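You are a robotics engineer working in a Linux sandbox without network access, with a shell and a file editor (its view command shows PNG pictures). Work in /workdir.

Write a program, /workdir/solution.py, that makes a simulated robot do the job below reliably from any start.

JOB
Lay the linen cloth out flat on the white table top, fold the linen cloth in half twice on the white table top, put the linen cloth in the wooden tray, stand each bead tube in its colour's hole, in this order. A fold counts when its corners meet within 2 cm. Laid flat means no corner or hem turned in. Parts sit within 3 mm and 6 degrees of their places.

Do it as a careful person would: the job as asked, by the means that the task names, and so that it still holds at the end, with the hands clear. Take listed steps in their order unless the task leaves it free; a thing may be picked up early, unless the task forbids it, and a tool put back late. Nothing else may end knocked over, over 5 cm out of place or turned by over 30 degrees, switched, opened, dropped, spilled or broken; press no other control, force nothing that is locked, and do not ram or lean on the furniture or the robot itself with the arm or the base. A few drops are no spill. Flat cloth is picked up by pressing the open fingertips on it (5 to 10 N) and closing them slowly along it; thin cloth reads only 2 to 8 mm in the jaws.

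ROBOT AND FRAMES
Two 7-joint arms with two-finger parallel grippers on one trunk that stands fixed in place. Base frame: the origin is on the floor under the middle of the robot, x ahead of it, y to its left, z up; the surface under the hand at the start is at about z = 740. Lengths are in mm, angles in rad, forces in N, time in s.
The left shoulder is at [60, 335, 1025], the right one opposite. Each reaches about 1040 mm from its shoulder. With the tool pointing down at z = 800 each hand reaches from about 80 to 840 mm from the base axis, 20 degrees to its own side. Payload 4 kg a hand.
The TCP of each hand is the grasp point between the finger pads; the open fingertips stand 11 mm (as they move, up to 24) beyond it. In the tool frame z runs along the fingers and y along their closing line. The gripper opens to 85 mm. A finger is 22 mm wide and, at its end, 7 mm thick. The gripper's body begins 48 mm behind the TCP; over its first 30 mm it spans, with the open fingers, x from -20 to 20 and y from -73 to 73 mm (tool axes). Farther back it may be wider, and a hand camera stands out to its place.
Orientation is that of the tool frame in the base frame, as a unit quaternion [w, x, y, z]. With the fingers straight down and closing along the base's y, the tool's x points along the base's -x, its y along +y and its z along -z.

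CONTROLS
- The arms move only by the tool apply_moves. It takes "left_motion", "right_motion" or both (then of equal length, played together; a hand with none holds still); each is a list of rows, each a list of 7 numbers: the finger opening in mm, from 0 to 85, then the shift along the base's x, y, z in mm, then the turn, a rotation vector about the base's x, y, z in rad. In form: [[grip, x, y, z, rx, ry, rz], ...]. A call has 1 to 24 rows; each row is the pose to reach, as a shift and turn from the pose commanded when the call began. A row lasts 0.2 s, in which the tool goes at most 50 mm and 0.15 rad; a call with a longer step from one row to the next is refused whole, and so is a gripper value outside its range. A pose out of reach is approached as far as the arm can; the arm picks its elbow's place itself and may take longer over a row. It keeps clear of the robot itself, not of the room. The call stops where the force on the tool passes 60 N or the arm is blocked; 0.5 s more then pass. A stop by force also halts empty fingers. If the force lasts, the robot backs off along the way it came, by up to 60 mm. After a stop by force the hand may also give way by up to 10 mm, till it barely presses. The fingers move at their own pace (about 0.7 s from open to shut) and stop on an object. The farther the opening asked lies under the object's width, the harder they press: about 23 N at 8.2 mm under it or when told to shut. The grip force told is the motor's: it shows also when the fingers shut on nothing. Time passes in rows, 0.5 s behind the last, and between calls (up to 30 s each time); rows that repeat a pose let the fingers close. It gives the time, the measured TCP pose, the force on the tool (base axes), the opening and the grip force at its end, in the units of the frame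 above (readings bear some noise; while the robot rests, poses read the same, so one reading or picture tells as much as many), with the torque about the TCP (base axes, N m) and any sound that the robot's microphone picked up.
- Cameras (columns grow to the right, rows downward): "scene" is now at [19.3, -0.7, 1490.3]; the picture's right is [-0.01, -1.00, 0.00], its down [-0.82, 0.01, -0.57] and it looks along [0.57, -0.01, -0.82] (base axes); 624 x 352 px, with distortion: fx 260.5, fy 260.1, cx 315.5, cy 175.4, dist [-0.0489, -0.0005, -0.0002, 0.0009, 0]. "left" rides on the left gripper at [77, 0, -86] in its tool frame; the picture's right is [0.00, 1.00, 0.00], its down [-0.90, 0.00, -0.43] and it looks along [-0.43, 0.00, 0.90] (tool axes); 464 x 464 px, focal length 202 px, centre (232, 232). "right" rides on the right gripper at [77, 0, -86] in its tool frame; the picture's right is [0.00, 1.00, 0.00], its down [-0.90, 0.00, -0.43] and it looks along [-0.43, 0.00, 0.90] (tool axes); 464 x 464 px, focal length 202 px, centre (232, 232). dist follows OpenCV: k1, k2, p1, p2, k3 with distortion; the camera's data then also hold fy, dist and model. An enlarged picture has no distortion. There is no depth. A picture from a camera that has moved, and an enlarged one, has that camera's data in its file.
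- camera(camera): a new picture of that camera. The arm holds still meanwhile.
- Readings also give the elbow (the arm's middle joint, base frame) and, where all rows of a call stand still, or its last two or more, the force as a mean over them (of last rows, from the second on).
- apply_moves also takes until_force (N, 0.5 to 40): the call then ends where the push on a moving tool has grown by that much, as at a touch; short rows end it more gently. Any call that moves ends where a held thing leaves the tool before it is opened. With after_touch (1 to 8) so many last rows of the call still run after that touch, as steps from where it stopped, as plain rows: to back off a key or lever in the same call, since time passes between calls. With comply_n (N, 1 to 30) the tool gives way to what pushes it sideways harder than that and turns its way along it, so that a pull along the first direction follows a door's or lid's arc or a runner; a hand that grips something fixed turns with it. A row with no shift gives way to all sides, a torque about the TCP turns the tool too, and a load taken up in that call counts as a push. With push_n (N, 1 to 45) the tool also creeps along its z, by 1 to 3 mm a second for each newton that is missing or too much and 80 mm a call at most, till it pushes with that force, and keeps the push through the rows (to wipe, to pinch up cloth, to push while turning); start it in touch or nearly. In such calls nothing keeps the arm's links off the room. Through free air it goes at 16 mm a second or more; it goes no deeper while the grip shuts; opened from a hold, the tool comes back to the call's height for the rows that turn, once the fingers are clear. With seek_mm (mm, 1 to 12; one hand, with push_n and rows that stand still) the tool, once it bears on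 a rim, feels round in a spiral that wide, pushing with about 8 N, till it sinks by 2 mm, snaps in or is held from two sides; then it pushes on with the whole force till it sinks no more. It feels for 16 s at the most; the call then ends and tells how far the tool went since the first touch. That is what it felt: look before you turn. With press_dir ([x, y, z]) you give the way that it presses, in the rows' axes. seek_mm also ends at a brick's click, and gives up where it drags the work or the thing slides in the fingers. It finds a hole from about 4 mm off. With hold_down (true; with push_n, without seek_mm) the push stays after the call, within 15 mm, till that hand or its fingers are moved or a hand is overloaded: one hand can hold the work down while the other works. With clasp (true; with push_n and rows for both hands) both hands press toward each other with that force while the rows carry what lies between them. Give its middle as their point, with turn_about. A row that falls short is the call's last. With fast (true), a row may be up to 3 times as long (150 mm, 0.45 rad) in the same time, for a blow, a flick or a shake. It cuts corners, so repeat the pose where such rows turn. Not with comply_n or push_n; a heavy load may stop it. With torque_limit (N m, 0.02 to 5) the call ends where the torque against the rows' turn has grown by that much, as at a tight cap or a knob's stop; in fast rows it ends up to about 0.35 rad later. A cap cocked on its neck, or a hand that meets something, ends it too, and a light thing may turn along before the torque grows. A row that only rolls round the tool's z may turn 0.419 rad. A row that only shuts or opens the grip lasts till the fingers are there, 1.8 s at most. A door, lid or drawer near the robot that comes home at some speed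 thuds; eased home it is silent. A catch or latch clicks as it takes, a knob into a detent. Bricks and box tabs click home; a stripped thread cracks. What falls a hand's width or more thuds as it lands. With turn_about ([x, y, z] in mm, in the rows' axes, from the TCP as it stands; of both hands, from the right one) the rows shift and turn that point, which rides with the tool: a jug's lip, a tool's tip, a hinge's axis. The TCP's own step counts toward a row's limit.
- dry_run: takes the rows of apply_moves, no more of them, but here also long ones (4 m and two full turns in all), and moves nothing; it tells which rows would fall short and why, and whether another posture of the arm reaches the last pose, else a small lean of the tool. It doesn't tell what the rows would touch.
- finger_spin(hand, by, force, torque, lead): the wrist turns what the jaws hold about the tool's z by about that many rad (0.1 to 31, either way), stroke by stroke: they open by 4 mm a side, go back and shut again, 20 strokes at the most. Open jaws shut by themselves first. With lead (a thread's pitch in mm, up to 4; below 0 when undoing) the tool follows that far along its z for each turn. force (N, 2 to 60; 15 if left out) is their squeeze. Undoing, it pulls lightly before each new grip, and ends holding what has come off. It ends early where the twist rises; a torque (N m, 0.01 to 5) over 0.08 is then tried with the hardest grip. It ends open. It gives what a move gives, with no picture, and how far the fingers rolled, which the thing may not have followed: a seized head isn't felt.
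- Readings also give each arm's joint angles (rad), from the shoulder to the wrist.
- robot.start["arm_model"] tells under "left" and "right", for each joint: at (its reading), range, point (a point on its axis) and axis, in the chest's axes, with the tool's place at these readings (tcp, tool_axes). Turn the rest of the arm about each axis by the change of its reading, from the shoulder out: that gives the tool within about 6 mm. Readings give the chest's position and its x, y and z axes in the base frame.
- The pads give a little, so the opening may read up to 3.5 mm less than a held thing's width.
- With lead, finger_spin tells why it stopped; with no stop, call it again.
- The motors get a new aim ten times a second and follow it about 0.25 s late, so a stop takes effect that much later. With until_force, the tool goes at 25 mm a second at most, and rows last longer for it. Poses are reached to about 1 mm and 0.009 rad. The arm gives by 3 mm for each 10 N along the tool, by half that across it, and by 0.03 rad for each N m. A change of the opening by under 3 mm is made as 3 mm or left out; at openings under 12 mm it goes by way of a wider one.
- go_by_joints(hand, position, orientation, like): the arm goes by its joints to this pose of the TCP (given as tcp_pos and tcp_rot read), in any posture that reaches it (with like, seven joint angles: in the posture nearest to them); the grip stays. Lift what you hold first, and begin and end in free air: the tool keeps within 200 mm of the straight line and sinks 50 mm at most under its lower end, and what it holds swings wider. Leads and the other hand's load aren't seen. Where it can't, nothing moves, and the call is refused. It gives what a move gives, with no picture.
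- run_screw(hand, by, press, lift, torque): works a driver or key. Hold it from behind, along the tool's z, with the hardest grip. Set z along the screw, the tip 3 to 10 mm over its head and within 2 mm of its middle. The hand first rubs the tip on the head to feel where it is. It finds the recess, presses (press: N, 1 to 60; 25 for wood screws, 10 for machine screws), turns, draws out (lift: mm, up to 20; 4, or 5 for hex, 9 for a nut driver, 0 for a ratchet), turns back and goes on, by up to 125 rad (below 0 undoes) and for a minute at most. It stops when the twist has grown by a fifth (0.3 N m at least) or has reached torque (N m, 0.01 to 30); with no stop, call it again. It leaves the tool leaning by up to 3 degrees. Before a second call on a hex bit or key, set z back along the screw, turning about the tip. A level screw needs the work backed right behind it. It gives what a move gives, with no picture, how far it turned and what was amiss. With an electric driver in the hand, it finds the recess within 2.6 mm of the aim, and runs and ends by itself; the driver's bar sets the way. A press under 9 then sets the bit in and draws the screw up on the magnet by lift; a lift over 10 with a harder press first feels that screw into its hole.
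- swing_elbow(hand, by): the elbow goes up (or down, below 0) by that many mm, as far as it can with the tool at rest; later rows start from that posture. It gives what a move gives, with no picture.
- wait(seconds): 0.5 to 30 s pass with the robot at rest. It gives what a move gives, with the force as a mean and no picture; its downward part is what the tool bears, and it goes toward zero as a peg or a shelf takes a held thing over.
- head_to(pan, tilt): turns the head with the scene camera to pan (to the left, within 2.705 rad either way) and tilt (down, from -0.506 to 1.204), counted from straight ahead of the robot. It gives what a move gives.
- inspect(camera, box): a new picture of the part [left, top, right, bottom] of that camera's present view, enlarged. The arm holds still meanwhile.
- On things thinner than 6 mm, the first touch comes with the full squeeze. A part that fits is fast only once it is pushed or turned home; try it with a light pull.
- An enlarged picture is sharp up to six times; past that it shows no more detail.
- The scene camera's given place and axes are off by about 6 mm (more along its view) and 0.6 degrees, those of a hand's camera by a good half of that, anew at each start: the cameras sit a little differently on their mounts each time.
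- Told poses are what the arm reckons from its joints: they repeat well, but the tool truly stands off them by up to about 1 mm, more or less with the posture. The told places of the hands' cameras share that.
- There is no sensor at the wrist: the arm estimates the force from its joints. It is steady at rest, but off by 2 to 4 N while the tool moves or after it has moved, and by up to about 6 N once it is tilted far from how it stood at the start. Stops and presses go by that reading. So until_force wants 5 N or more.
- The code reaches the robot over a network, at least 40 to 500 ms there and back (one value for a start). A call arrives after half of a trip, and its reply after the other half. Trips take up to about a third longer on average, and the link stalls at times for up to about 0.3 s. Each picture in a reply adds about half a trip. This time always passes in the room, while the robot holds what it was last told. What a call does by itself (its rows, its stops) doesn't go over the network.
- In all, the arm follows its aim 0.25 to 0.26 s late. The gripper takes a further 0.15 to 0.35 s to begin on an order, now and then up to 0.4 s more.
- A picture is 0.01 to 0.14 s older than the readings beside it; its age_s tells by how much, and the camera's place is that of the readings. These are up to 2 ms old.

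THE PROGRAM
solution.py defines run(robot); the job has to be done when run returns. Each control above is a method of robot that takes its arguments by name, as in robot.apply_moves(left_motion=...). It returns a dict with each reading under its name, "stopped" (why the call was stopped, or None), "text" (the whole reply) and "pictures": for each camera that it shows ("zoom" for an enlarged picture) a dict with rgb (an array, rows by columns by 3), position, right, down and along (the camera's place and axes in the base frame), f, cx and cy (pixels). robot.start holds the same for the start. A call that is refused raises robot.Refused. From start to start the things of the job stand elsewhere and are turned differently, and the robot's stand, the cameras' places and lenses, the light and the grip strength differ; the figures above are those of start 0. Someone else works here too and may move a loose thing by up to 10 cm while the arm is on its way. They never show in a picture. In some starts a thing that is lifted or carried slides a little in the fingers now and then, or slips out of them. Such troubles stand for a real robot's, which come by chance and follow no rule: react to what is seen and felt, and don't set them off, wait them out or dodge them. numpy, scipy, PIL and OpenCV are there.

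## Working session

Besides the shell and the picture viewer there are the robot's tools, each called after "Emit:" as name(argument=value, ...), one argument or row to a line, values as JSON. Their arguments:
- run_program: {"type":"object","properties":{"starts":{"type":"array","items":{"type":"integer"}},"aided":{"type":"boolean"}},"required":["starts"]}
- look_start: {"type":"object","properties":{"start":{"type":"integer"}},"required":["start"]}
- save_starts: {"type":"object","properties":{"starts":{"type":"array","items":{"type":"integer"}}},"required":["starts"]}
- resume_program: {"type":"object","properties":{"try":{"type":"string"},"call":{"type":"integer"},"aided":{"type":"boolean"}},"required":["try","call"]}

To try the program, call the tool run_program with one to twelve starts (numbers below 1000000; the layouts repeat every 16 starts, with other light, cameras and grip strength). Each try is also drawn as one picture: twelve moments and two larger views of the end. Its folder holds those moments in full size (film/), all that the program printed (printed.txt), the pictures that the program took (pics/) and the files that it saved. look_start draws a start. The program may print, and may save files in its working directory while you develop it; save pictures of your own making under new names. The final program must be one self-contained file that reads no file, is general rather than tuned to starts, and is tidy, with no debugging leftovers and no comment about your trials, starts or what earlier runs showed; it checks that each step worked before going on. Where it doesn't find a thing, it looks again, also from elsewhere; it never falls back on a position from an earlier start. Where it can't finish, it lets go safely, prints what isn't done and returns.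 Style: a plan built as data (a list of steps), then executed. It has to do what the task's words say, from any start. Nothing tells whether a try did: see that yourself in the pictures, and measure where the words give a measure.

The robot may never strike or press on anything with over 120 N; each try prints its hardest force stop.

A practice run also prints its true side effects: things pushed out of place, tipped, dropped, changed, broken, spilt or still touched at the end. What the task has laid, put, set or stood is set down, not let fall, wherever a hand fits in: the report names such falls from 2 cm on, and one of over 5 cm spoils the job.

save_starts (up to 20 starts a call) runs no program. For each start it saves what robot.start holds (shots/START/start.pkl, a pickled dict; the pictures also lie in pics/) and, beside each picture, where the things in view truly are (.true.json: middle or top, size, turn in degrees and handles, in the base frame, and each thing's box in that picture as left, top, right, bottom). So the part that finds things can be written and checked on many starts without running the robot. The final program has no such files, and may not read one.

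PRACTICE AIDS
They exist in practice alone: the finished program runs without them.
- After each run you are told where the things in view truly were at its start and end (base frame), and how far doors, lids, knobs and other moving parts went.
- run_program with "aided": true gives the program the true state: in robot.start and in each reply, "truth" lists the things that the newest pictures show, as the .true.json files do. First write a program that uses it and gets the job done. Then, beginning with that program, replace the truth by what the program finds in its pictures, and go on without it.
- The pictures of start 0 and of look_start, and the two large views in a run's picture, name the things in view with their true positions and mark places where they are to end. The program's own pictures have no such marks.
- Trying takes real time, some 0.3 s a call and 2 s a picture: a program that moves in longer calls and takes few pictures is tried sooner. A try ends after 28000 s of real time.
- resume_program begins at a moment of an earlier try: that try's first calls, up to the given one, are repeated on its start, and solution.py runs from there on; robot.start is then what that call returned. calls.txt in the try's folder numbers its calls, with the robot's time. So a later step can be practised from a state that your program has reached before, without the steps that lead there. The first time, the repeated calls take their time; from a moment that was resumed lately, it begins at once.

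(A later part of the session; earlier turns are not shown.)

Emit:
run_program(
  starts=[48,50,53,61,59,60,62,49,52,54,58,63],
  aided=true,
)

```text
start 48: the program ran to its end; ended at 1154 s after 459 calls; force stops 0; side effects: none; picture: runs/068_start48/film.png
truly, at the start (base frame, mm): linen cloth middle [776.0, 144.0, 757.0], its own corners [[784.0, 238.0, 745.0], [760.0, 166.0, 742.0], [674.0, 103.0, 766.0], [895.0, 91.0, 741.0]], 34% lying open; white table top top [704.0, -35.0, 740.0], turned -135.0 degrees; wooden tray top [579.0, -111.0, 745.0], turned 63.0 degrees; wooden tray middle [556.0, -100.0, 754.0], turned 63.0 degrees; bead tube middle [415.0, 43.0, 768.0], turned 97.0 degrees; bead tube middle [368.0, -21.0, 768.0], turned 110.0 degrees; bead tube middle [479.0, -244.0, 768.0], turned -166.0 degrees; bead tube middle [319.0, -70.0, 768.0], turned -160.0 degrees
truly, at the end (base frame, mm): linen cloth middle [777.0, 163.0, 750.0], its own corners [[707.0, 13.0, 741.0], [679.0, 261.0, 741.0], [914.0, 174.0, 752.0], [805.0, 160.0, 741.0]], 45% lying open; white table top top [704.0, -35.0, 740.0], turned -135.0 degrees; wooden tray top [579.0, -111.0, 745.0], turned 63.0 degrees; wooden tray middle [556.0, -100.0, 754.0], turned 63.0 degrees; bead tube middle [415.0, 43.0, 768.0], turned 97.0 degrees; bead tube middle [368.0, -21.0, 768.0], turned 110.0 degrees; bead tube middle [479.0, -244.0, 768.0], turned -166.0 degrees; bead tube middle [319.0, -70.0, 768.0], turned -160.0 degrees; cone holder middle [906.0, 392.0, 774.0], turned -135.0 degrees; tension disc middle [951.0, 347.0, 762.0], turned -135.0 degrees; tension weight middle [988.0, 310.0, 759.0], turned -135.0 degrees; violet cord cone middle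 [1033.0, 265.0, 813.0], turned -135.0 degrees; spooler parts board middle [999.0, 355.0, 757.0], turned -135.0 degrees

start 50: the program ran to its end; ended at 1152 s after 468 calls; force stops 0; side effects: none; picture: runs/068_start50/film.png
truly, at the start (base frame, mm): linen cloth middle [778.0, 224.0, 760.0], its own corners [[786.0, 315.0, 766.0], [762.0, 252.0, 742.0], [696.0, 223.0, 741.0], [881.0, 178.0, 741.0]], 27% lying open; white table top top [704.0, 36.0, 740.0], turned -135.0 degrees; wooden tray top [524.0, 110.0, 745.0], turned -128.0 degrees; wooden tray middle [544.0, 94.0, 754.0], turned -128.0 degrees; bead tube middle [563.0, -163.0, 768.0], turned 13.0 degrees; bead tube middle [432.0, -120.0, 768.0], turned -120.0 degrees; bead tube middle [692.0, -201.0, 768.0], turned -168.0 degrees; bead tube middle [744.0, -130.0, 768.0], turned 69.0 degrees
truly, at the end (base frame, mm): linen cloth middle [738.0, 261.0, 744.0], its own corners [[919.0, 274.0, 751.0], [753.0, 117.0, 741.0], [550.0, 267.0, 748.0], [758.0, 412.0, 741.0]], 82% lying open; white table top top [704.0, 36.0, 740.0], turned -135.0 degrees; wooden tray top [525.0, 107.0, 745.0], turned -130.0 degrees; wooden tray middle [544.0, 91.0, 754.0], turned -130.0 degrees; bead tube middle [432.0, -120.0, 768.0], turned -120.0 degrees; violet cord cone middle [1033.0, 336.0, 813.0], turned -135.0 degrees; cone holder middle [906.0, 463.0, 774.0], turned -135.0 degrees; spooler parts board middle [999.0, 426.0, 757.0], turned -135.0 degrees; guide mast middle [1091.0, 391.0, 835.0], turned -135.0 degrees; guide arm middle [1027.0, 455.0, 765.0], turned -135.0 degrees
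truly, parts that move: door turns from 0 (shut) to 100 (open) degrees: 0 at the start, 0 to 0 on the way, 0 at the end

start 53: the program ran to its end; ended at 1152 s after 419 calls; force stops 0; side effects: kit cloth is still touched; picture: runs/068_start53/film.png
truly, at the start (base frame, mm): linen cloth middle [796.0, 151.0, 758.0], its own corners [[816.0, 271.0, 760.0], [774.0, 167.0, 742.0], [711.0, 125.0, 741.0], [886.0, 130.0, 741.0]], 26% lying open; white table top top [704.0, -35.0, 740.0], turned -135.0 degrees; wooden tray top [706.0, -141.0, 745.0], turned 50.0 degrees; wooden tray middle [687.0, -125.0, 754.0], turned 50.0 degrees; bead tube middle [440.0, 8.0, 768.0], turned 75.0 degrees; bead tube middle [355.0, -72.0, 768.0], turned 60.0 degrees; bead tube middle [391.0, 32.0, 768.0], turned 27.0 degrees; bead tube middle [482.0, -46.0, 768.0], turned -118.0 degrees
truly, at the end (base frame, mm): linen cloth middle [882.0, 18.0, 955.0], its own corners [[964.0, 141.0, 1017.0], [800.0, -35.0, 1012.0], [787.0, -45.0, 851.0], [924.0, 117.0, 832.0]], 14% lying open; white table top top [704.0, -35.0, 740.0], turned -135.0 degrees; wooden tray top [704.0, -152.0, 745.0], turned 50.0 degrees; wooden tray middle [685.0, -136.0, 754.0], turned 50.0 degrees; bead tube middle [440.0, 8.0, 768.0], turned 75.0 degrees; bead tube middle [355.0, -72.0, 768.0], turned 60.0 degrees; bead tube middle [391.0, 32.0, 768.0], turned 27.0 degrees; bead tube middle [482.0, -46.0, 768.0], turned -118.0 degrees; violet cord cone middle [1033.0, 265.0, 813.0], turned -135.0 degrees; guide mast middle [1091.0, 320.0, 835.0], turned -135.0 degrees; tension weight middle [988.0, 310.0, 759.0], turned -135.0 degrees; tension disc middle [951.0, 347.0,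 762.0], turned -135.0 degrees; spooler parts board middle [999.0, 355.0, 757.0], turned -135.0 degrees; cone holder middle [906.0, 392.0, 774.0], turned -135.0 degrees; guide arm middle [1027.0, 384.0, 765.0], turned -135.0 degrees; tension disc middle [961.0, 450.0, 762.0], turned -135.0 degrees

start 61: the program ran to its end; ended at 1154 s after 430 calls; force stops 0; side effects: none; picture: runs/068_start61/film.png
truly, at the start (base frame, mm): linen cloth middle [705.0, 270.0, 759.0], its own corners [[651.0, 339.0, 750.0], [668.0, 269.0, 743.0], [636.0, 232.0, 741.0], [800.0, 291.0, 741.0]], 24% lying open; white table top top [704.0, 36.0, 740.0], turned -135.0 degrees; wooden tray top [435.0, 55.0, 745.0], turned -52.0 degrees; wooden tray middle [455.0, 70.0, 754.0], turned -52.0 degrees; bead tube middle [355.0, -55.0, 768.0], turned 62.0 degrees; bead tube middle [680.0, 91.0, 768.0], turned 96.0 degrees; bead tube middle [544.0, -165.0, 768.0], turned -112.0 degrees; bead tube middle [597.0, -134.0, 768.0], turned -138.0 degrees
truly, at the end (base frame, mm): linen cloth middle [751.0, 269.0, 745.0], its own corners [[759.0, 102.0, 763.0], [593.0, 279.0, 766.0], [770.0, 435.0, 741.0], [888.0, 225.0, 741.0]], 74% lying open; white table top top [704.0, 36.0, 740.0], turned -135.0 degrees; wooden tray top [435.0, 55.0, 745.0], turned -52.0 degrees; wooden tray middle [455.0, 70.0, 754.0], turned -52.0 degrees; bead tube middle [355.0, -55.0, 768.0], turned 62.0 degrees; bead tube middle [669.0, -19.0, 768.0], turned 89.0 degrees; bead tube middle [544.0, -165.0, 768.0], turned -112.0 degrees; bead tube middle [597.0, -134.0, 768.0], turned -138.0 degrees; door middle [298.0, -864.0, 999.0], turned to 0.0 degrees (shut 0.0, open 100.0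)
truly, parts that move: door turns from 0 (shut) to 100 (open) degrees: 0 at the start, 0 to 0 on the way, 0 at the end

start 59: the program ran to its end; ended at 774 s after 340 calls; force stops 0; side effects: none; picture: runs/068_start59/film.png
truly, at the start (base frame, mm): linen cloth middle [579.0, 160.0, 759.0], its own corners [[495.0, 197.0, 754.0], [546.0, 131.0, 740.0], [539.0, 94.0, 741.0], [649.0, 191.0, 742.0]], 24% lying open; white table top top [673.0, -27.0, 740.0], turned -90.0 degrees; wooden tray top [741.0, -134.0, 745.0], turned 104.0 degrees; wooden tray middle [716.0, -140.0, 754.0], turned 104.0 degrees; bead tube middle [426.0, -204.0, 768.0], turned 117.0 degrees; bead tube middle [444.0, -262.0, 768.0], turned -89.0 degrees; bead tube middle [662.0, -316.0, 768.0], turned 34.0 degrees; bead tube middle [529.0, -280.0, 768.0], turned 64.0 degrees; cone holder middle [513.0, 418.0, 774.0], turned -90.0 degrees; tension disc middle [577.0, 418.0, 762.0], turned -90.0 degrees; violet cord cone middle [693.0, 418.0, 813.0], turned -90.0 degrees; tension weight middle [629.0, 418.0, 759.0], turned -90.0 degrees; spooler parts board middle [605.0, 458.0, 757.0], turned -90.0 degrees; tension disc middle [511.0, 498.0, 762.0], turned -90.0 degrees; guide mast middle [695.0, 498.0, 835.0], turned -90.0 degrees; guide arm middle [604.0, 498.0, 765.0], turned -90.0 degrees
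truly, at the end (base frame, mm): linen cloth middle [730.0, -128.0, 755.0], its own corners [[702.0, -206.0, 757.0], [694.0, -201.0, 751.0], [693.0, -200.0, 746.0], [683.0, -197.0, 746.0]], 23% lying open; white table top top [673.0, -27.0, 740.0], turned -90.0 degrees; wooden tray top [737.0, -131.0, 745.0], turned 103.0 degrees; wooden tray middle [712.0, -137.0, 754.0], turned 103.0 degrees; bead tube middle [638.0, -225.0, 774.0], turned 107.0 degrees; bead tube middle [628.0, -180.0, 774.0], turned 168.0 degrees; bead tube middle [618.0, -135.0, 774.0], turned 51.0 degrees; bead tube middle [607.0, -90.0, 774.0], turned 82.0 degrees; tension disc middle [511.0, 498.0, 762.0], turned -90.0 degrees; cone holder middle [513.0, 418.0, 774.0], turned -90.0 degrees; tension disc middle [577.0, 418.0, 762.0], turned -90.0 degrees; guide arm middle [604.0, 498.0, 765.0], turned -90.0 degrees; spooler parts board middle [605.0, 458.0, 757.0], turned -90.0 degrees; tension weight middle [629.0, 418.0, 759.0], turned -90.0 degrees; guide mast middle [695.0, 498.0, 835.0], turned -90.0 degrees; violet cord cone middle [693.0, 418.0, 813.0], turned -90.0 degrees

start 60: the program ran to its end; ended at 1151 s after 471 calls; force stops 0; side effects: none; picture: runs/068_start60/film.png
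truly, at the start (base frame, mm): linen cloth middle [606.0, 96.0, 757.0], its own corners [[546.0, 201.0, 741.0], [580.0, 90.0, 741.0], [572.0, 19.0, 741.0], [670.0, 156.0, 741.0]], 28% lying open; white table top top [673.0, -77.0, 740.0], turned -90.0 degrees; wooden tray top [502.0, -189.0, 745.0], turned -87.0 degrees; wooden tray middle [527.0, -188.0, 754.0], turned -87.0 degrees; bead tube middle [482.0, -352.0, 768.0], turned -8.0 degrees; bead tube middle [419.0, -380.0, 768.0], turned 35.0 degrees; bead tube middle [584.0, -345.0, 768.0], turned -92.0 degrees; bead tube middle [654.0, -383.0, 768.0], turned -34.0 degrees; cone holder middle [513.0, 368.0, 774.0], turned -90.0 degrees
truly, at the end (base frame, mm): linen cloth middle [456.0, 124.0, 747.0], its own corners [[387.0, 219.0, 754.0], [375.0, 237.0, 750.0], [377.0, -28.0, 741.0], [491.0, 85.0, 743.0]], 49% lying open; white table top top [673.0, -77.0, 740.0], turned -90.0 degrees; wooden tray top [502.0, -189.0, 745.0], turned -87.0 degrees; wooden tray middle [527.0, -188.0, 754.0], turned -87.0 degrees; bead tube middle [482.0, -352.0, 768.0], turned -8.0 degrees; bead tube middle [419.0, -380.0, 768.0], turned 35.0 degrees; bead tube middle [584.0, -345.0, 768.0], turned -92.0 degrees; bead tube middle [654.0, -383.0, 768.0], turned -34.0 degrees; cone holder middle [513.0, 368.0, 774.0], turned -90.0 degrees; tension disc middle [577.0, 368.0, 762.0], turned -90.0 degrees; tension disc middle [511.0, 448.0, 762.0], turned -90.0 degrees; tension weight middle [629.0, 368.0, 759.0], turned -90.0 degrees; spooler parts board middle [605.0, 408.0, 757.0], turned -90.0 degrees; violet cord cone middle [693.0, 368.0, 813.0], turned -90.0 degrees; guide arm middle [604.0, 448.0, 765.0], turned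 -90.0 degrees

start 62: the program ran to its end; ended at 630 s after 250 calls; force stops 0; side effects: none; picture: runs/068_start62/film.png
truly, at the start (base frame, mm): linen cloth middle [570.0, 117.0, 758.0], its own corners [[493.0, 165.0, 757.0], [534.0, 121.0, 741.0], [550.0, 56.0, 754.0], [650.0, 192.0, 741.0]], 24% lying open; white table top top [673.0, -77.0, 740.0], turned -90.0 degrees; wooden tray top [655.0, -142.0, 745.0], turned -175.0 degrees; wooden tray middle [657.0, -167.0, 754.0], turned -175.0 degrees; bead tube middle [440.0, -318.0, 768.0], turned 3.0 degrees; bead tube middle [693.0, -344.0, 768.0], turned -85.0 degrees; bead tube middle [524.0, -323.0, 768.0], turned 91.0 degrees; bead tube middle [586.0, -379.0, 768.0], turned -142.0 degrees
truly, at the end (base frame, mm): linen cloth middle [644.0, -133.0, 752.0], its own corners [[604.0, -214.0, 748.0], [604.0, -210.0, 746.0], [599.0, -210.0, 751.0], [596.0, -212.0, 750.0]], 25% lying open; white table top top [673.0, -77.0, 740.0], turned -90.0 degrees; wooden tray top [655.0, -139.0, 745.0], turned -174.0 degrees; wooden tray middle [657.0, -164.0, 754.0], turned -174.0 degrees; bead tube middle [736.0, -248.0, 774.0], turned 5.0 degrees; bead tube middle [689.0, -253.0, 774.0], turned -75.0 degrees; bead tube middle [644.0, -257.0, 774.0], turned 96.0 degrees; bead tube middle [598.0, -262.0, 774.0], turned -130.0 degrees; tension disc middle [511.0, 448.0, 762.0], turned -90.0 degrees; cone holder middle [513.0, 368.0, 774.0], turned -90.0 degrees; tension disc middle [577.0, 368.0, 762.0], turned -90.0 degrees; guide arm middle [604.0, 448.0, 765.0], turned -90.0 degrees; spooler parts board middle [605.0, 408.0, 757.0], turned -90.0 degrees; spooler bed middle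 [570.0, 663.0, 780.0], turned -90.0 degrees; tension weight middle [629.0, 368.0, 759.0], turned -90.0 degrees; guide mast middle [695.0, 448.0, 835.0], turned -90.0 degrees

start 49: the program ran to its end; ended at 824 s after 371 calls; force stops 0; side effects: none; picture: runs/068_start49/film.png
truly, at the start (base frame, mm): linen cloth middle [546.0, 195.0, 757.0], its own corners [[470.0, 286.0, 776.0], [521.0, 196.0, 741.0], [511.0, 145.0, 741.0], [632.0, 279.0, 741.0]], 31% lying open; white table top top [673.0, 23.0, 740.0], turned -90.0 degrees; wooden tray top [472.0, -67.0, 745.0], turned -164.0 degrees; wooden tray middle [479.0, -91.0, 754.0], turned -164.0 degrees; bead tube middle [706.0, -60.0, 768.0], turned 85.0 degrees; bead tube middle [491.0, -275.0, 768.0], turned 18.0 degrees; bead tube middle [686.0, -180.0, 768.0], turned 179.0 degrees; bead tube middle [652.0, 47.0, 768.0], turned -178.0 degrees; cone holder middle [513.0, 468.0, 774.0], turned -90.0 degrees
truly, at the end (base frame, mm): linen cloth middle [459.0, -77.0, 751.0], its own corners [[429.0, -157.0, 760.0], [418.0, -150.0, 752.0], [423.0, -149.0, 750.0], [423.0, -149.0, 746.0]], 25% lying open; white table top top [673.0, 23.0, 740.0], turned -90.0 degrees; wooden tray top [472.0, -71.0, 745.0], turned -164.0 degrees; wooden tray middle [479.0, -95.0, 754.0], turned -164.0 degrees; bead tube middle [570.0, -165.0, 774.0], turned 82.0 degrees; bead tube middle [526.0, -178.0, 774.0], turned 29.0 degrees; bead tube middle [481.0, -190.0, 774.0], turned -175.0 degrees; bead tube middle [437.0, -202.0, 774.0], turned 169.0 degrees; cone holder middle [513.0, 468.0, 774.0], turned -90.0 degrees; tension disc middle [511.0, 548.0, 762.0], turned -90.0 degrees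; tension disc middle [577.0, 468.0, 762.0], turned -90.0 degrees; guide arm middle [604.0, 548.0, 765.0], turned -90.0 degrees; spooler parts board middle [605.0, 508.0, 757.0], turned -90.0 degrees; tension weight middle [629.0, 468.0, 759.0], turned -90.0 degrees; guide mast middle [695.0, 548.0, 835.0], turned -90.0 degrees; violet cord cone middle [693.0, 468.0, 813.0], turned -90.0 degrees

start 52: the program ran to its end; ended at 1052 s after 381 calls; force stops 0; side effects: none; picture: runs/068_start52/film.png
truly, at the start (base frame, mm): linen cloth middle [567.0, 162.0, 760.0], its own corners [[488.0, 203.0, 762.0], [552.0, 154.0, 741.0], [514.0, 107.0, 741.0], [656.0, 209.0, 741.0]], 23% lying open; white table top top [672.0, 23.0, 740.0], turned -90.0 degrees; wooden tray top [670.0, -54.0, 745.0], turned 165.0 degrees; wooden tray middle [663.0, -78.0, 754.0], turned 165.0 degrees; bead tube middle [460.0, -34.0, 768.0], turned -60.0 degrees; bead tube middle [493.0, -203.0, 768.0], turned -27.0 degrees; bead tube middle [737.0, -282.0, 768.0], turned -27.0 degrees; bead tube middle [562.0, -262.0, 768.0], turned 70.0 degrees; cone holder middle [513.0, 468.0, 774.0], turned -90.0 degrees; tension disc middle [577.0, 468.0, 762.0], turned -90.0 degrees; violet cord cone middle [693.0, 468.0, 813.0], turned -90.0 degrees; tension weight middle [629.0, 468.0, 759.0], turned -90.0 degrees; spooler parts board middle [605.0, 508.0, 757.0], turned -90.0 degrees
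truly, at the end (base frame, mm): linen cloth middle [452.0, 212.0, 743.0], its own corners [[352.0, 244.0, 730.0], [333.0, 132.0, 723.0], [588.0, 144.0, 747.0], [569.0, 141.0, 742.0]], 48% lying open; white table top top [672.0, 23.0, 740.0], turned -90.0 degrees; wooden tray top [670.0, -54.0, 745.0], turned 165.0 degrees; wooden tray middle [663.0, -78.0, 754.0], turned 165.0 degrees; bead tube middle [460.0, -34.0, 768.0], turned -60.0 degrees; bead tube middle [493.0, -203.0, 768.0], turned -27.0 degrees; bead tube middle [737.0, -282.0, 768.0], turned -27.0 degrees; bead tube middle [562.0, -262.0, 768.0], turned 70.0 degrees; cone holder middle [513.0, 468.0, 774.0], turned -90.0 degrees; tension disc middle [511.0, 548.0, 762.0], turned -90.0 degrees; tension disc middle [577.0, 468.0, 762.0], turned -90.0 degrees; guide arm middle [604.0, 548.0, 765.0], turned -90.0 degrees; spooler parts board middle [605.0, 508.0, 757.0], turned -90.0 degrees; tension weight middle [629.0, 468.0, 759.0], turned -90.0 degrees; guide mast middle [695.0, 548.0, 835.0], turned -90.0 degrees; violet cord cone middle [693.0, 468.0, 813.0], turned -90.0 degrees

start 54: the program ran to its end; ended at 547 s after 210 calls; force stops 0; side effects: none; picture: runs/068_start54/film.png
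truly, at the start (base frame, mm): linen cloth middle [598.0, 176.0, 760.0], its own corners [[524.0, 236.0, 767.0], [574.0, 170.0, 743.0], [555.0, 97.0, 741.0], [676.0, 229.0, 741.0]], 23% lying open; white table top top [722.0, 23.0, 740.0], turned -90.0 degrees; wooden tray top [685.0, -103.0, 745.0], turned -87.0 degrees; wooden tray middle [710.0, -102.0, 754.0], turned -87.0 degrees; bead tube middle [778.0, -258.0, 768.0], turned -147.0 degrees; bead tube middle [500.0, -199.0, 768.0], turned 26.0 degrees; bead tube middle [712.0, -270.0, 768.0], turned -119.0 degrees; bead tube middle [520.0, -245.0, 768.0], turned 97.0 degrees; cone holder middle [563.0, 468.0, 774.0], turned -90.0 degrees; tension disc middle [627.0, 468.0, 762.0], turned -90.0 degrees; tension weight middle [679.0, 468.0, 759.0], turned -90.0 degrees; violet cord cone middle [743.0, 468.0, 813.0], turned -90.0 degrees
truly, at the end (base frame, mm): linen cloth middle [668.0, -108.0, 756.0], its own corners [[633.0, -187.0, 752.0], [645.0, -180.0, 751.0], [633.0, -185.0, 754.0], [632.0, -188.0, 753.0]], 22% lying open; white table top top [722.0, 23.0, 740.0], turned -90.0 degrees; wooden tray top [685.0, -103.0, 745.0], turned -87.0 degrees; wooden tray middle [710.0, -102.0, 754.0], turned -87.0 degrees; bead tube middle [798.0, -28.0, 774.0], turned -131.0 degrees; bead tube middle [500.0, -199.0, 768.0], turned 26.0 degrees; bead tube middle [712.0, -270.0, 768.0], turned -119.0 degrees; bead tube middle [520.0, -245.0, 768.0], turned 97.0 degrees; cone holder middle [563.0, 468.0, 774.0], turned -90.0 degrees; tension disc middle [561.0, 548.0, 762.0], turned -90.0 degrees; tension disc middle [627.0, 468.0, 762.0], turned -90.0 degrees; guide arm middle [654.0, 548.0, 765.0], turned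 -90.0 degrees; spooler parts board middle [655.0, 508.0, 757.0], turned -90.0 degrees; tension weight middle [679.0, 468.0, 759.0], turned -90.0 degrees

start 58: the program ran to its end; ended at 562 s after 226 calls; force stops 0; side effects: none; picture: runs/068_start58/film.png
truly, at the start (base frame, mm): linen cloth middle [604.0, 204.0, 757.0], its own corners [[540.0, 278.0, 748.0], [564.0, 204.0, 742.0], [576.0, 160.0, 750.0], [706.0, 233.0, 741.0]], 29% lying open; white table top top [672.0, 23.0, 740.0], turned -90.0 degrees; wooden tray top [716.0, -61.0, 745.0], turned 75.0 degrees; wooden tray middle [692.0, -55.0, 754.0], turned 75.0 degrees; bead tube middle [459.0, -109.0, 768.0], turned -103.0 degrees; bead tube middle [460.0, -243.0, 768.0], turned 63.0 degrees; bead tube middle [595.0, -246.0, 768.0], turned -107.0 degrees; bead tube middle [418.0, -44.0, 768.0], turned 67.0 degrees; cone holder middle [513.0, 468.0, 774.0], turned -90.0 degrees; tension disc middle [577.0, 468.0, 762.0], turned -90.0 degrees; tension weight middle [629.0, 468.0, 759.0], turned -90.0 degrees; violet cord cone middle [693.0, 468.0, 813.0], turned -90.0 degrees; spooler parts board middle [605.0, 508.0, 757.0], turned -90.0 degrees; tension disc middle [511.0, 548.0, 762.0], turned -90.0 degrees; guide arm middle [604.0, 548.0, 765.0], turned -90.0 degrees; guide mast middle [695.0, 548.0, 835.0], turned -90.0 degrees
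truly, at the end (base frame, mm): linen cloth middle [701.0, -54.0, 755.0], its own corners [[641.0, -113.0, 762.0], [645.0, -124.0, 762.0], [634.0, -113.0, 750.0], [652.0, -104.0, 746.0]], 23% lying open; white table top top [672.0, 23.0, 740.0], turned -90.0 degrees; wooden tray top [716.0, -61.0, 745.0], turned 75.0 degrees; wooden tray middle [691.0, -55.0, 754.0], turned 75.0 degrees; bead tube middle [585.0, -99.0, 774.0], turned -108.0 degrees; bead tube middle [596.0, -54.0, 774.0], turned 77.0 degrees; bead tube middle [608.0, -9.0, 774.0], turned -86.0 degrees; bead tube middle [619.0, 35.0, 774.0], turned 61.0 degrees; cone holder middle [513.0, 468.0, 774.0], turned -90.0 degrees; tension disc middle [511.0, 548.0, 762.0], turned -90.0 degrees; tension disc middle [577.0, 468.0, 762.0], turned -90.0 degrees; guide arm middle [604.0, 548.0, 765.0], turned -90.0 degrees; spooler parts board middle [605.0, 508.0, 757.0], turned -90.0 degrees; tension weight middle [629.0, 468.0, 759.0], turned -90.0 degrees; guide mast middle [695.0, 548.0, 835.0], turned -90.0 degrees; violet cord cone middle [693.0, 468.0, 813.0], turned -90.0 degrees

start 63: the program ran to its end; ended at 734 s after 287 calls; force stops 0; side effects: none; picture: runs/068_start63/film.png
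truly, at the start (base frame, mm): linen cloth middle [643.0, 272.0, 758.0], its own corners [[610.0, 366.0, 744.0], [607.0, 282.0, 740.0], [595.0, 244.0, 746.0], [739.0, 332.0, 741.0]], 28% lying open; white table top top [722.0, 73.0, 740.0], turned -90.0 degrees; wooden tray top [625.0, 13.0, 745.0], turned 167.0 degrees; wooden tray middle [620.0, -12.0, 754.0], turned 167.0 degrees; bead tube middle [477.0, -177.0, 768.0], turned -67.0 degrees; bead tube middle [558.0, -198.0, 768.0], turned -11.0 degrees; bead tube middle [660.0, -238.0, 768.0], turned -35.0 degrees; bead tube middle [511.0, -239.0, 768.0], turned -113.0 degrees
truly, at the end (base frame, mm): linen cloth middle [514.0, 252.0, 742.0], its own corners [[650.0, 181.0, 745.0], [646.0, 188.0, 741.0], [393.0, 199.0, 713.0], [389.0, 189.0, 720.0]], 48% lying open; white table top top [722.0, 73.0, 740.0], turned -90.0 degrees; wooden tray top [625.0, 13.0, 745.0], turned 167.0 degrees; wooden tray middle [620.0, -12.0, 754.0], turned 167.0 degrees; bead tube middle [477.0, -177.0, 768.0], turned -67.0 degrees; bead tube middle [558.0, -198.0, 768.0], turned -11.0 degrees; bead tube middle [660.0, -238.0, 768.0], turned -35.0 degrees; bead tube middle [511.0, -239.0, 768.0], turned -113.0 degrees; cone holder middle [563.0, 518.0, 774.0], turned -90.0 degrees; tension disc middle [561.0, 598.0, 762.0], turned -90.0 degrees; tension disc middle [627.0, 518.0, 762.0], turned -90.0 degrees; guide arm middle [654.0, 598.0, 765.0], turned -90.0 degrees; spooler parts board middle [655.0, 558.0, 757.0], turned -90.0 degrees; tension weight middle [679.0, 518.0, 759.0], turned -90.0 degrees
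```

```bash
cd /workdir; for s in 52 54 63; do echo "=== $s"; grep -vE 'pinched|^\[[0-9]+ [0-9]+s\] span|dry' runs/068_start$s/log.txt | cut -c1-230 | tail -42; done
```

```text
=== 52
[297 811s] Could not fold the cloth in half again: the left hand fell short of its aim.
[300 823s] STEP fold the cloth in half again
[303 828s] STATE area 0.46 open 0.48  [[202, 0, -28], [241, -26, -8], [216, 229, 6], [220, 219, 2]]
[303 828s]   frame [258.7 136.3 246.1 154.7] fill 0.95 split 0 {'10': 51, '32': 11}
[303 828s]   end [[89.0, -46.0], [244.0, -43.0], [218.0, 232.0], [82.0, 229.0]] [[202, 0, -28], [241, -26, -8], [216, 229, 6], [220, 219, 2]]
[303 828s]   slide -0.02 [158.5  92.9] [165.  105.9]
[311 851s] STATE area 0.48 open 0.5  [[208, 1, -30], [247, -19, 4], [222, 243, 6], [226, 233, 2]]
[311 851s]   frame [269.  136.1 253.6 154.8] fill 0.96 split 0 {'10': 55, '32': 11}
[311 851s]   end [[97.0, -33.0], [251.0, -28.0], [225.0, 246.0], [89.0, 243.0]] [[208, 1, -30], [247, -19, 4], [222, 243, 6], [226, 233, 2]]
[318 872s]    [2.0, 1.2] [[205, -1, -31], [243, -17, 16], [222, 243, 6], [226, 232, 2]]
[319 876s] SHORT ['left hand out of reach, approached as far as the arm can: row 13 (row 13: joint 3, 7 at its end (1 is at the shoulder); short by 12.0 mm and 0.122 rad)']
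[320 877s] SHORT ['left hand out of reach, approached as far as the arm can: row 1 (row 1: joint 3, 7 at its end (1 is at the shoulder); short by 9.0 mm and 0.087 rad)']
[323 885s] Could not fold the cloth in half again: the left hand fell short of its aim.
[326 896s] STEP fold the cloth in half again
[329 901s] STATE area 0.47 open 0.49  [[191, -3, -26], [240, -22, -6], [222, 234, 6], [226, 218, 2]]
[329 901s]   frame [256.7 135.4 264.2 151.6] fill 0.96 split 0 {'10': 56, '32': 17}
[329 901s]   end [[91.0, -39.0], [244.0, -40.0], [225.0, 235.0], [90.0, 237.0]] [[191, -3, -26], [240, -22, -6], [222, 234, 6], [226, 218, 2]]
[329 901s]   slide 0.01 [162.4  98.4] [165.  105.9]
[336 922s] STATE area 0.48 open 0.5  [[198, 0, -29], [246, -21, -1], [222, 246, 6], [227, 230, 1]]
[336 922s]   frame [270.  135.1 256.4 154.7] fill 0.97 split 0 {'10': 59, '32': 17}
[336 922s]   end [[94.0, -32.0], [248.0, -28.0], [226.0, 247.0], [91.0, 244.0]] [[198, 0, -29], [246, -21, -1], [222, 246, 6], [227, 230, 1]]
[343 945s]    [2.0, 1.5] [[193, 2, -33], [240, -21, 14], [222, 245, 6], [227, 229, 1]]
[344 948s] SHORT ['left hand out of reach, approached as far as the arm can: row 12 (row 12: joint 3, 7 at its end (1 is at the shoulder); short by 12.0 mm and 0.122 rad)']
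[345 949s] SHORT ['left hand out of reach, approached as far as the arm can: row 1 (row 1: joint 3, 7 at its end (1 is at the shoulder); short by 9.0 mm and 0.087 rad)']
[348 957s] Could not fold the cloth in half again: the left hand fell short of its aim.
[351 969s] STEP fold the cloth in half again
[354 974s] STATE area 0.48 open 0.49  [[186, -3, -27], [239, -23, -8], [223, 237, 6], [226, 220, 2]]
[354 974s]   frame [258.7 135.5 265.3 149.9] fill 0.97 split 0 {'10': 60, '32': 18}
[354 974s]   end [[91.0, -38.0], [241.0, -39.0], [225.0, 237.0], [90.0, 238.0]] [[186, -3, -27], [239, -23, -8], [223, 237, 6], [226, 220, 2]]
[354 974s]   slide 0.00 [161.9  99.5] [165.  105.9]
[362 995s] STATE area 0.48 open 0.5  [[200, 0, -24], [246, -20, -3], [226, 245, 6], [230, 227, 1]]
[362 995s]   frame [266.1 135.3 256.7 154.8] fill 0.98 split 0 {'10': 54, '32': 19}
[362 995s]   end [[93.0, -32.0], [248.0, -30.0], [228.0, 245.0], [93.0, 244.0]] [[200, 0, -24], [246, -20, -3], [226, 245, 6], [230, 227, 1]]
[369 1018s]    [2.0, 1.5] [[196, 0, -30], [237, -19, 16], [225, 240, 6], [229, 222, 1]]
[370 1021s] SHORT ['left hand out of reach, approached as far as the arm can: row 12 (row 12: joint 3, 7 at its end (1 is at the shoulder); short by 12.0 mm and 0.122 rad)']
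[371 1022s] SHORT ['left hand out of reach, approached as far as the arm can: row 1 (row 1: joint 3, 7 at its end (1 is at the shoulder); short by 9.0 mm and 0.087 rad)']
[374 1031s] Could not fold the cloth in half again: the left hand fell short of its aim.
[377 1044s] STEP fold the cloth in half again
[380 1049s] STATE area 0.46 open 0.48  [[124, -3, -10], [236, -21, -17], [223, 234, 7], [226, 215, 2]]
[380 1049s]   frame [247.7 136.2 266.8 156.3] fill 0.94 split 0 {'32': 20}
[380 1049s] Could not fold the cloth in half again: the fold is not trim.
[381 1052s] Not done: fold the cloth in half again; put the cloth in the tray; stand the orange tube in its hole; stand the green tube in its hole; stand the blue tube in its hole; stand the pink tube in its hole.
=== 54
[122 307s] STEP fold the cloth in half again
[122 307s]   frame [280.6 138.3 278.8 137.1] fill 0.98 split 0 {'10': 16, '32': 14}
[122 307s]   end [[29.0, 183.0], [30.0, 45.0], [311.0, 43.0], [308.0, 181.0]] [[305, 48, 17], [306, 46, 1], [30, 47, 5], [37, 46, 17]]
[122 307s]   slide 1.56 [169.7 113. ] [165.  107.9]
[130 332s] STATE area 0.48 open 0.5  [[232, 244, 16], [235, 244, 1], [230, -21, -22], [233, -26, -3]]
[130 332s]   frame [277.3 138.5 260.2 139. ] fill 0.98 split 0 {'10': 15, '32': 20}
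[130 332s]   end [[94.0, -29.0], [233.0, -30.0], [237.0, 251.0], [99.0, 250.0]] [[232, 244, 16], [235, 244, 1], [230, -21, -22], [233, -26, -3]]
[137 354s]    [3.4, 1.9] [[231, 231, 16], [234, 233, 1], [222, -26, 12], [229, -22, 22]]
[140 362s]    [3.0, 1.9] [[230, 231, 17], [234, 234, 1], [217, 234, 30], [225, 220, 35]]
[147 381s] STATE area 0.25 open 0.25  [[235, 237, 4], [234, 234, 1], [228, 241, 4], [235, 240, 5]]
[147 381s]   frame [138.  136.7 143.1 141.2] fill 0.98 split 0 {'10': 4, '20': 8, '21': 10, '30': 3, '31': 7, '32': 7}
[147 381s] STEP put the cloth in the tray
[147 381s]   frame [138.  136.7 143.1 141.2] fill 0.98 split 0 {'10': 4, '20': 8, '21': 10, '30': 3, '31': 7, '32': 7}
[147 381s]   end [[238.0, 104.0], [236.0, 245.0], [98.0, 240.0], [95.0, 103.0]] [[235, 237, 4], [234, 234, 1], [228, 241, 4], [235, 240, 5]]
[147 381s]   slide -1.57 [166.8 173. ] [165.   38.3]
[156 410s] STATE area 0.23 open 0.24  [[227, -24, -17], [226, -12, -26], [229, -22, -11], [232, -25, -15]]
[156 410s]   frame [130.4 136.6 131.8 140.1] fill 0.98 split 0 {'10': 15, '20': 7, '21': 18, '30': 5, '31': 18, '32': 6}
[156 410s]   end [[92.0, -34.0], [233.0, -31.0], [230.0, 107.0], [93.0, 109.0]] [[227, -24, -17], [226, -12, -26], [229, -22, -11], [232, -25, -15]]
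[162 427s]    [2.3, 3.0] [[229, -30, 17], [222, -12, 10], [229, -26, 20], [231, -29, 20]]
[165 435s]   aloft {'10': 20, '20': 4, '21': 19, '30': 5, '31': 22, '32': 3} [-0.2  0.5]
[167 440s]    [2.3, 3.0] [[539, 221, 39], [530, 239, 32], [539, 225, 42], [541, 222, 43]]
[173 456s] STATE area 0.23 open 0.22  [[554, 229, 12], [546, 241, 11], [552, 229, 14], [555, 229, 13]]
[173 456s]   in tray -0.4812078251327563 0.9102554548395307 [-15.2  -1.8] {'10': 14, '20': 3, '21': 14, '30': 1, '31': 15, '32': 3} 779.0
[173 456s] STEP stand the orange tube in its hole
[177 468s] cap orange (array([-0.2, -1.8]), 12.09)
[183 482s] ring None
[186 484s] ring None
[189 488s] ring None
[190 488s] Could not stand the orange tube in its hole: the orange hole was not seen.
[194 499s] STEP stand the orange tube in its hole
[197 506s] cap orange (array([-12.8,   0.8]), 12.74)
[197 506s] Could not stand the orange tube in its hole: there is no room for the fingers round the orange tube.
[198 512s] STEP stand the orange tube in its hole
[201 518s] cap orange (array([-12.7,   0.5]), 12.76)
[201 518s] Could not stand the orange tube in its hole: there is no room for the fingers round the orange tube.
[202 523s] STEP stand the orange tube in its hole
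[205 530s] cap orange (array([-11.2,  -2.3]), 12.69)
[205 530s] Could not stand the orange tube in its hole: there is no room for the fingers round the orange tube.
[206 535s] STEP stand the orange tube in its hole
[209 541s] cap orange (array([-12.8,   0.5]), 12.79)
[209 541s] Could not stand the orange tube in its hole: there is no room for the fingers round the orange tube.
[210 547s] Not done: stand the orange tube in its hole; stand the green tube in its hole; stand the blue tube in its hole; stand the pink tube in its hole.
=== 63
[234 582s] STATE area 0.47 open 0.48  [[238, 245, 5], [231, 241, 1], [219, -12, -27], [229, -16, -20]]
[234 582s]   frame [259.5 136.2 281.1 138.4] fill 0.97 split 0 {'10': 9, '32': 13}
[234 582s]   end [[95.0, -29.0], [232.0, -28.0], [237.0, 248.0], [101.0, 252.0]] [[238, 245, 5], [231, 241, 1], [219, -12, -27], [229, -16, -20]]
[236 590s] SHORT ['right hand out of reach, approached as far as the arm can: row 6 (row 6: joint 3, 7 at its end (1 is at the shoulder); short by 12.0 mm and 0.017 rad)']
[236 590s] Could not fold the cloth in half again: the left hand fell short of its aim.
[239 600s] STEP fold the cloth in half again
[242 604s] STATE area 0.47 open 0.48  [[238, 245, 5], [231, 241, 1], [219, -12, -27], [229, -16, -20]]
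[242 604s]   frame [260.  136.2 281.8 138.3] fill 0.97 split 0 {'10': 9, '32': 13}
[242 604s]   end [[96.0, -29.0], [233.0, -27.0], [238.0, 248.0], [102.0, 252.0]] [[238, 245, 5], [231, 241, 1], [219, -12, -27], [229, -16, -20]]
[244 613s] SHORT ['right hand out of reach, approached as far as the arm can: row 7 (row 7: joint 3, 7 at its end (1 is at the shoulder); short by 39.0 mm and 0.017 rad)']
[244 613s] Could not fold the cloth in half again: the left hand fell short of its aim.
[247 623s] STEP fold the cloth in half again
[250 627s] STATE area 0.47 open 0.48  [[238, 245, 5], [231, 241, 1], [219, -12, -27], [229, -16, -20]]
[250 627s]   frame [259.3 135.9 280.9 137.7] fill 0.97 split 0 {'10': 9, '32': 13}
[250 627s]   end [[96.0, -29.0], [232.0, -28.0], [237.0, 248.0], [101.0, 252.0]] [[238, 245, 5], [231, 241, 1], [219, -12, -27], [229, -16, -20]]
[252 635s] SHORT ['right hand out of reach, approached as far as the arm can: row 6 (row 6: joint 3, 7 at its end (1 is at the shoulder); short by 12.0 mm and 0.017 rad)']
[252 635s] Could not fold the cloth in half again: the left hand fell short of its aim.
[255 645s] STEP fold the cloth in half again
[258 649s] STATE area 0.47 open 0.48  [[238, 245, 5], [231, 241, 1], [219, -12, -27], [229, -16, -20]]
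[258 649s]   frame [259.5 136.  281.3 138.3] fill 0.97 split 0 {'10': 9, '32': 13}
[258 649s]   end [[95.0, -29.0], [232.0, -28.0], [237.0, 248.0], [101.0, 252.0]] [[238, 245, 5], [231, 241, 1], [219, -12, -27], [229, -16, -20]]
[260 658s] SHORT ['right hand out of reach, approached as far as the arm can: row 6 (row 6: joint 3, 7 at its end (1 is at the shoulder); short by 11.0 mm and 0.017 rad)']
[260 658s] Could not fold the cloth in half again: the left hand fell short of its aim.
[263 667s] STEP fold the cloth in half again
[266 671s] STATE area 0.47 open 0.48  [[238, 245, 5], [231, 241, 1], [219, -12, -27], [229, -16, -20]]
[266 671s]   frame [259.7 136.2 281.3 138.2] fill 0.97 split 0 {'10': 9, '32': 13}
[266 671s]   end [[95.0, -28.0], [232.0, -27.0], [237.0, 249.0], [101.0, 253.0]] [[238, 245, 5], [231, 241, 1], [219, -12, -27], [229, -16, -20]]
[268 680s] SHORT ['right hand out of reach, approached as far as the arm can: row 6 (row 6: joint 3, 7 at its end (1 is at the shoulder); short by 12.0 mm and 0.017 rad)']
[268 680s] Could not fold the cloth in half again: the left hand fell short of its aim.
[271 689s] STEP fold the cloth in half again
[274 693s] STATE area 0.47 open 0.48  [[238, 245, 5], [231, 241, 1], [219, -12, -27], [229, -16, -20]]
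[274 693s]   frame [259.5 136.1 281.6 138.4] fill 0.97 split 0 {'10': 9, '32': 13}
[274 693s]   end [[95.0, -29.0], [232.0, -28.0], [237.0, 248.0], [101.0, 252.0]] [[238, 245, 5], [231, 241, 1], [219, -12, -27], [229, -16, -20]]
[276 702s] SHORT ['right hand out of reach, approached as far as the arm can: row 6 (row 6: joint 3, 7 at its end (1 is at the shoulder); short by 10.0 mm and 0.017 rad)']
[276 702s] Could not fold the cloth in half again: the left hand fell short of its aim.
[279 711s] STEP fold the cloth in half again
[282 715s] STATE area 0.47 open 0.48  [[238, 245, 5], [231, 241, 1], [219, -12, -27], [229, -16, -20]]
[282 715s]   frame [259.5 136.1 281.1 138.2] fill 0.97 split 0 {'10': 9, '32': 13}
[282 715s]   end [[95.0, -29.0], [232.0, -28.0], [237.0, 248.0], [101.0, 252.0]] [[238, 245, 5], [231, 241, 1], [219, -12, -27], [229, -16, -20]]
[284 724s] SHORT ['right hand out of reach, approached as far as the arm can: row 7 (row 7: joint 3, 7 at its end (1 is at the shoulder); short by 39.0 mm and 0.017 rad)']
[284 724s] Could not fold the cloth in half again: the left hand fell short of its aim.
[287 734s] Not done: fold the cloth in half again; put the cloth in the tray; stand the orange tube in its hole; stand the green tube in its hole; stand the blue tube in its hole; stand the pink tube in its hole.
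```

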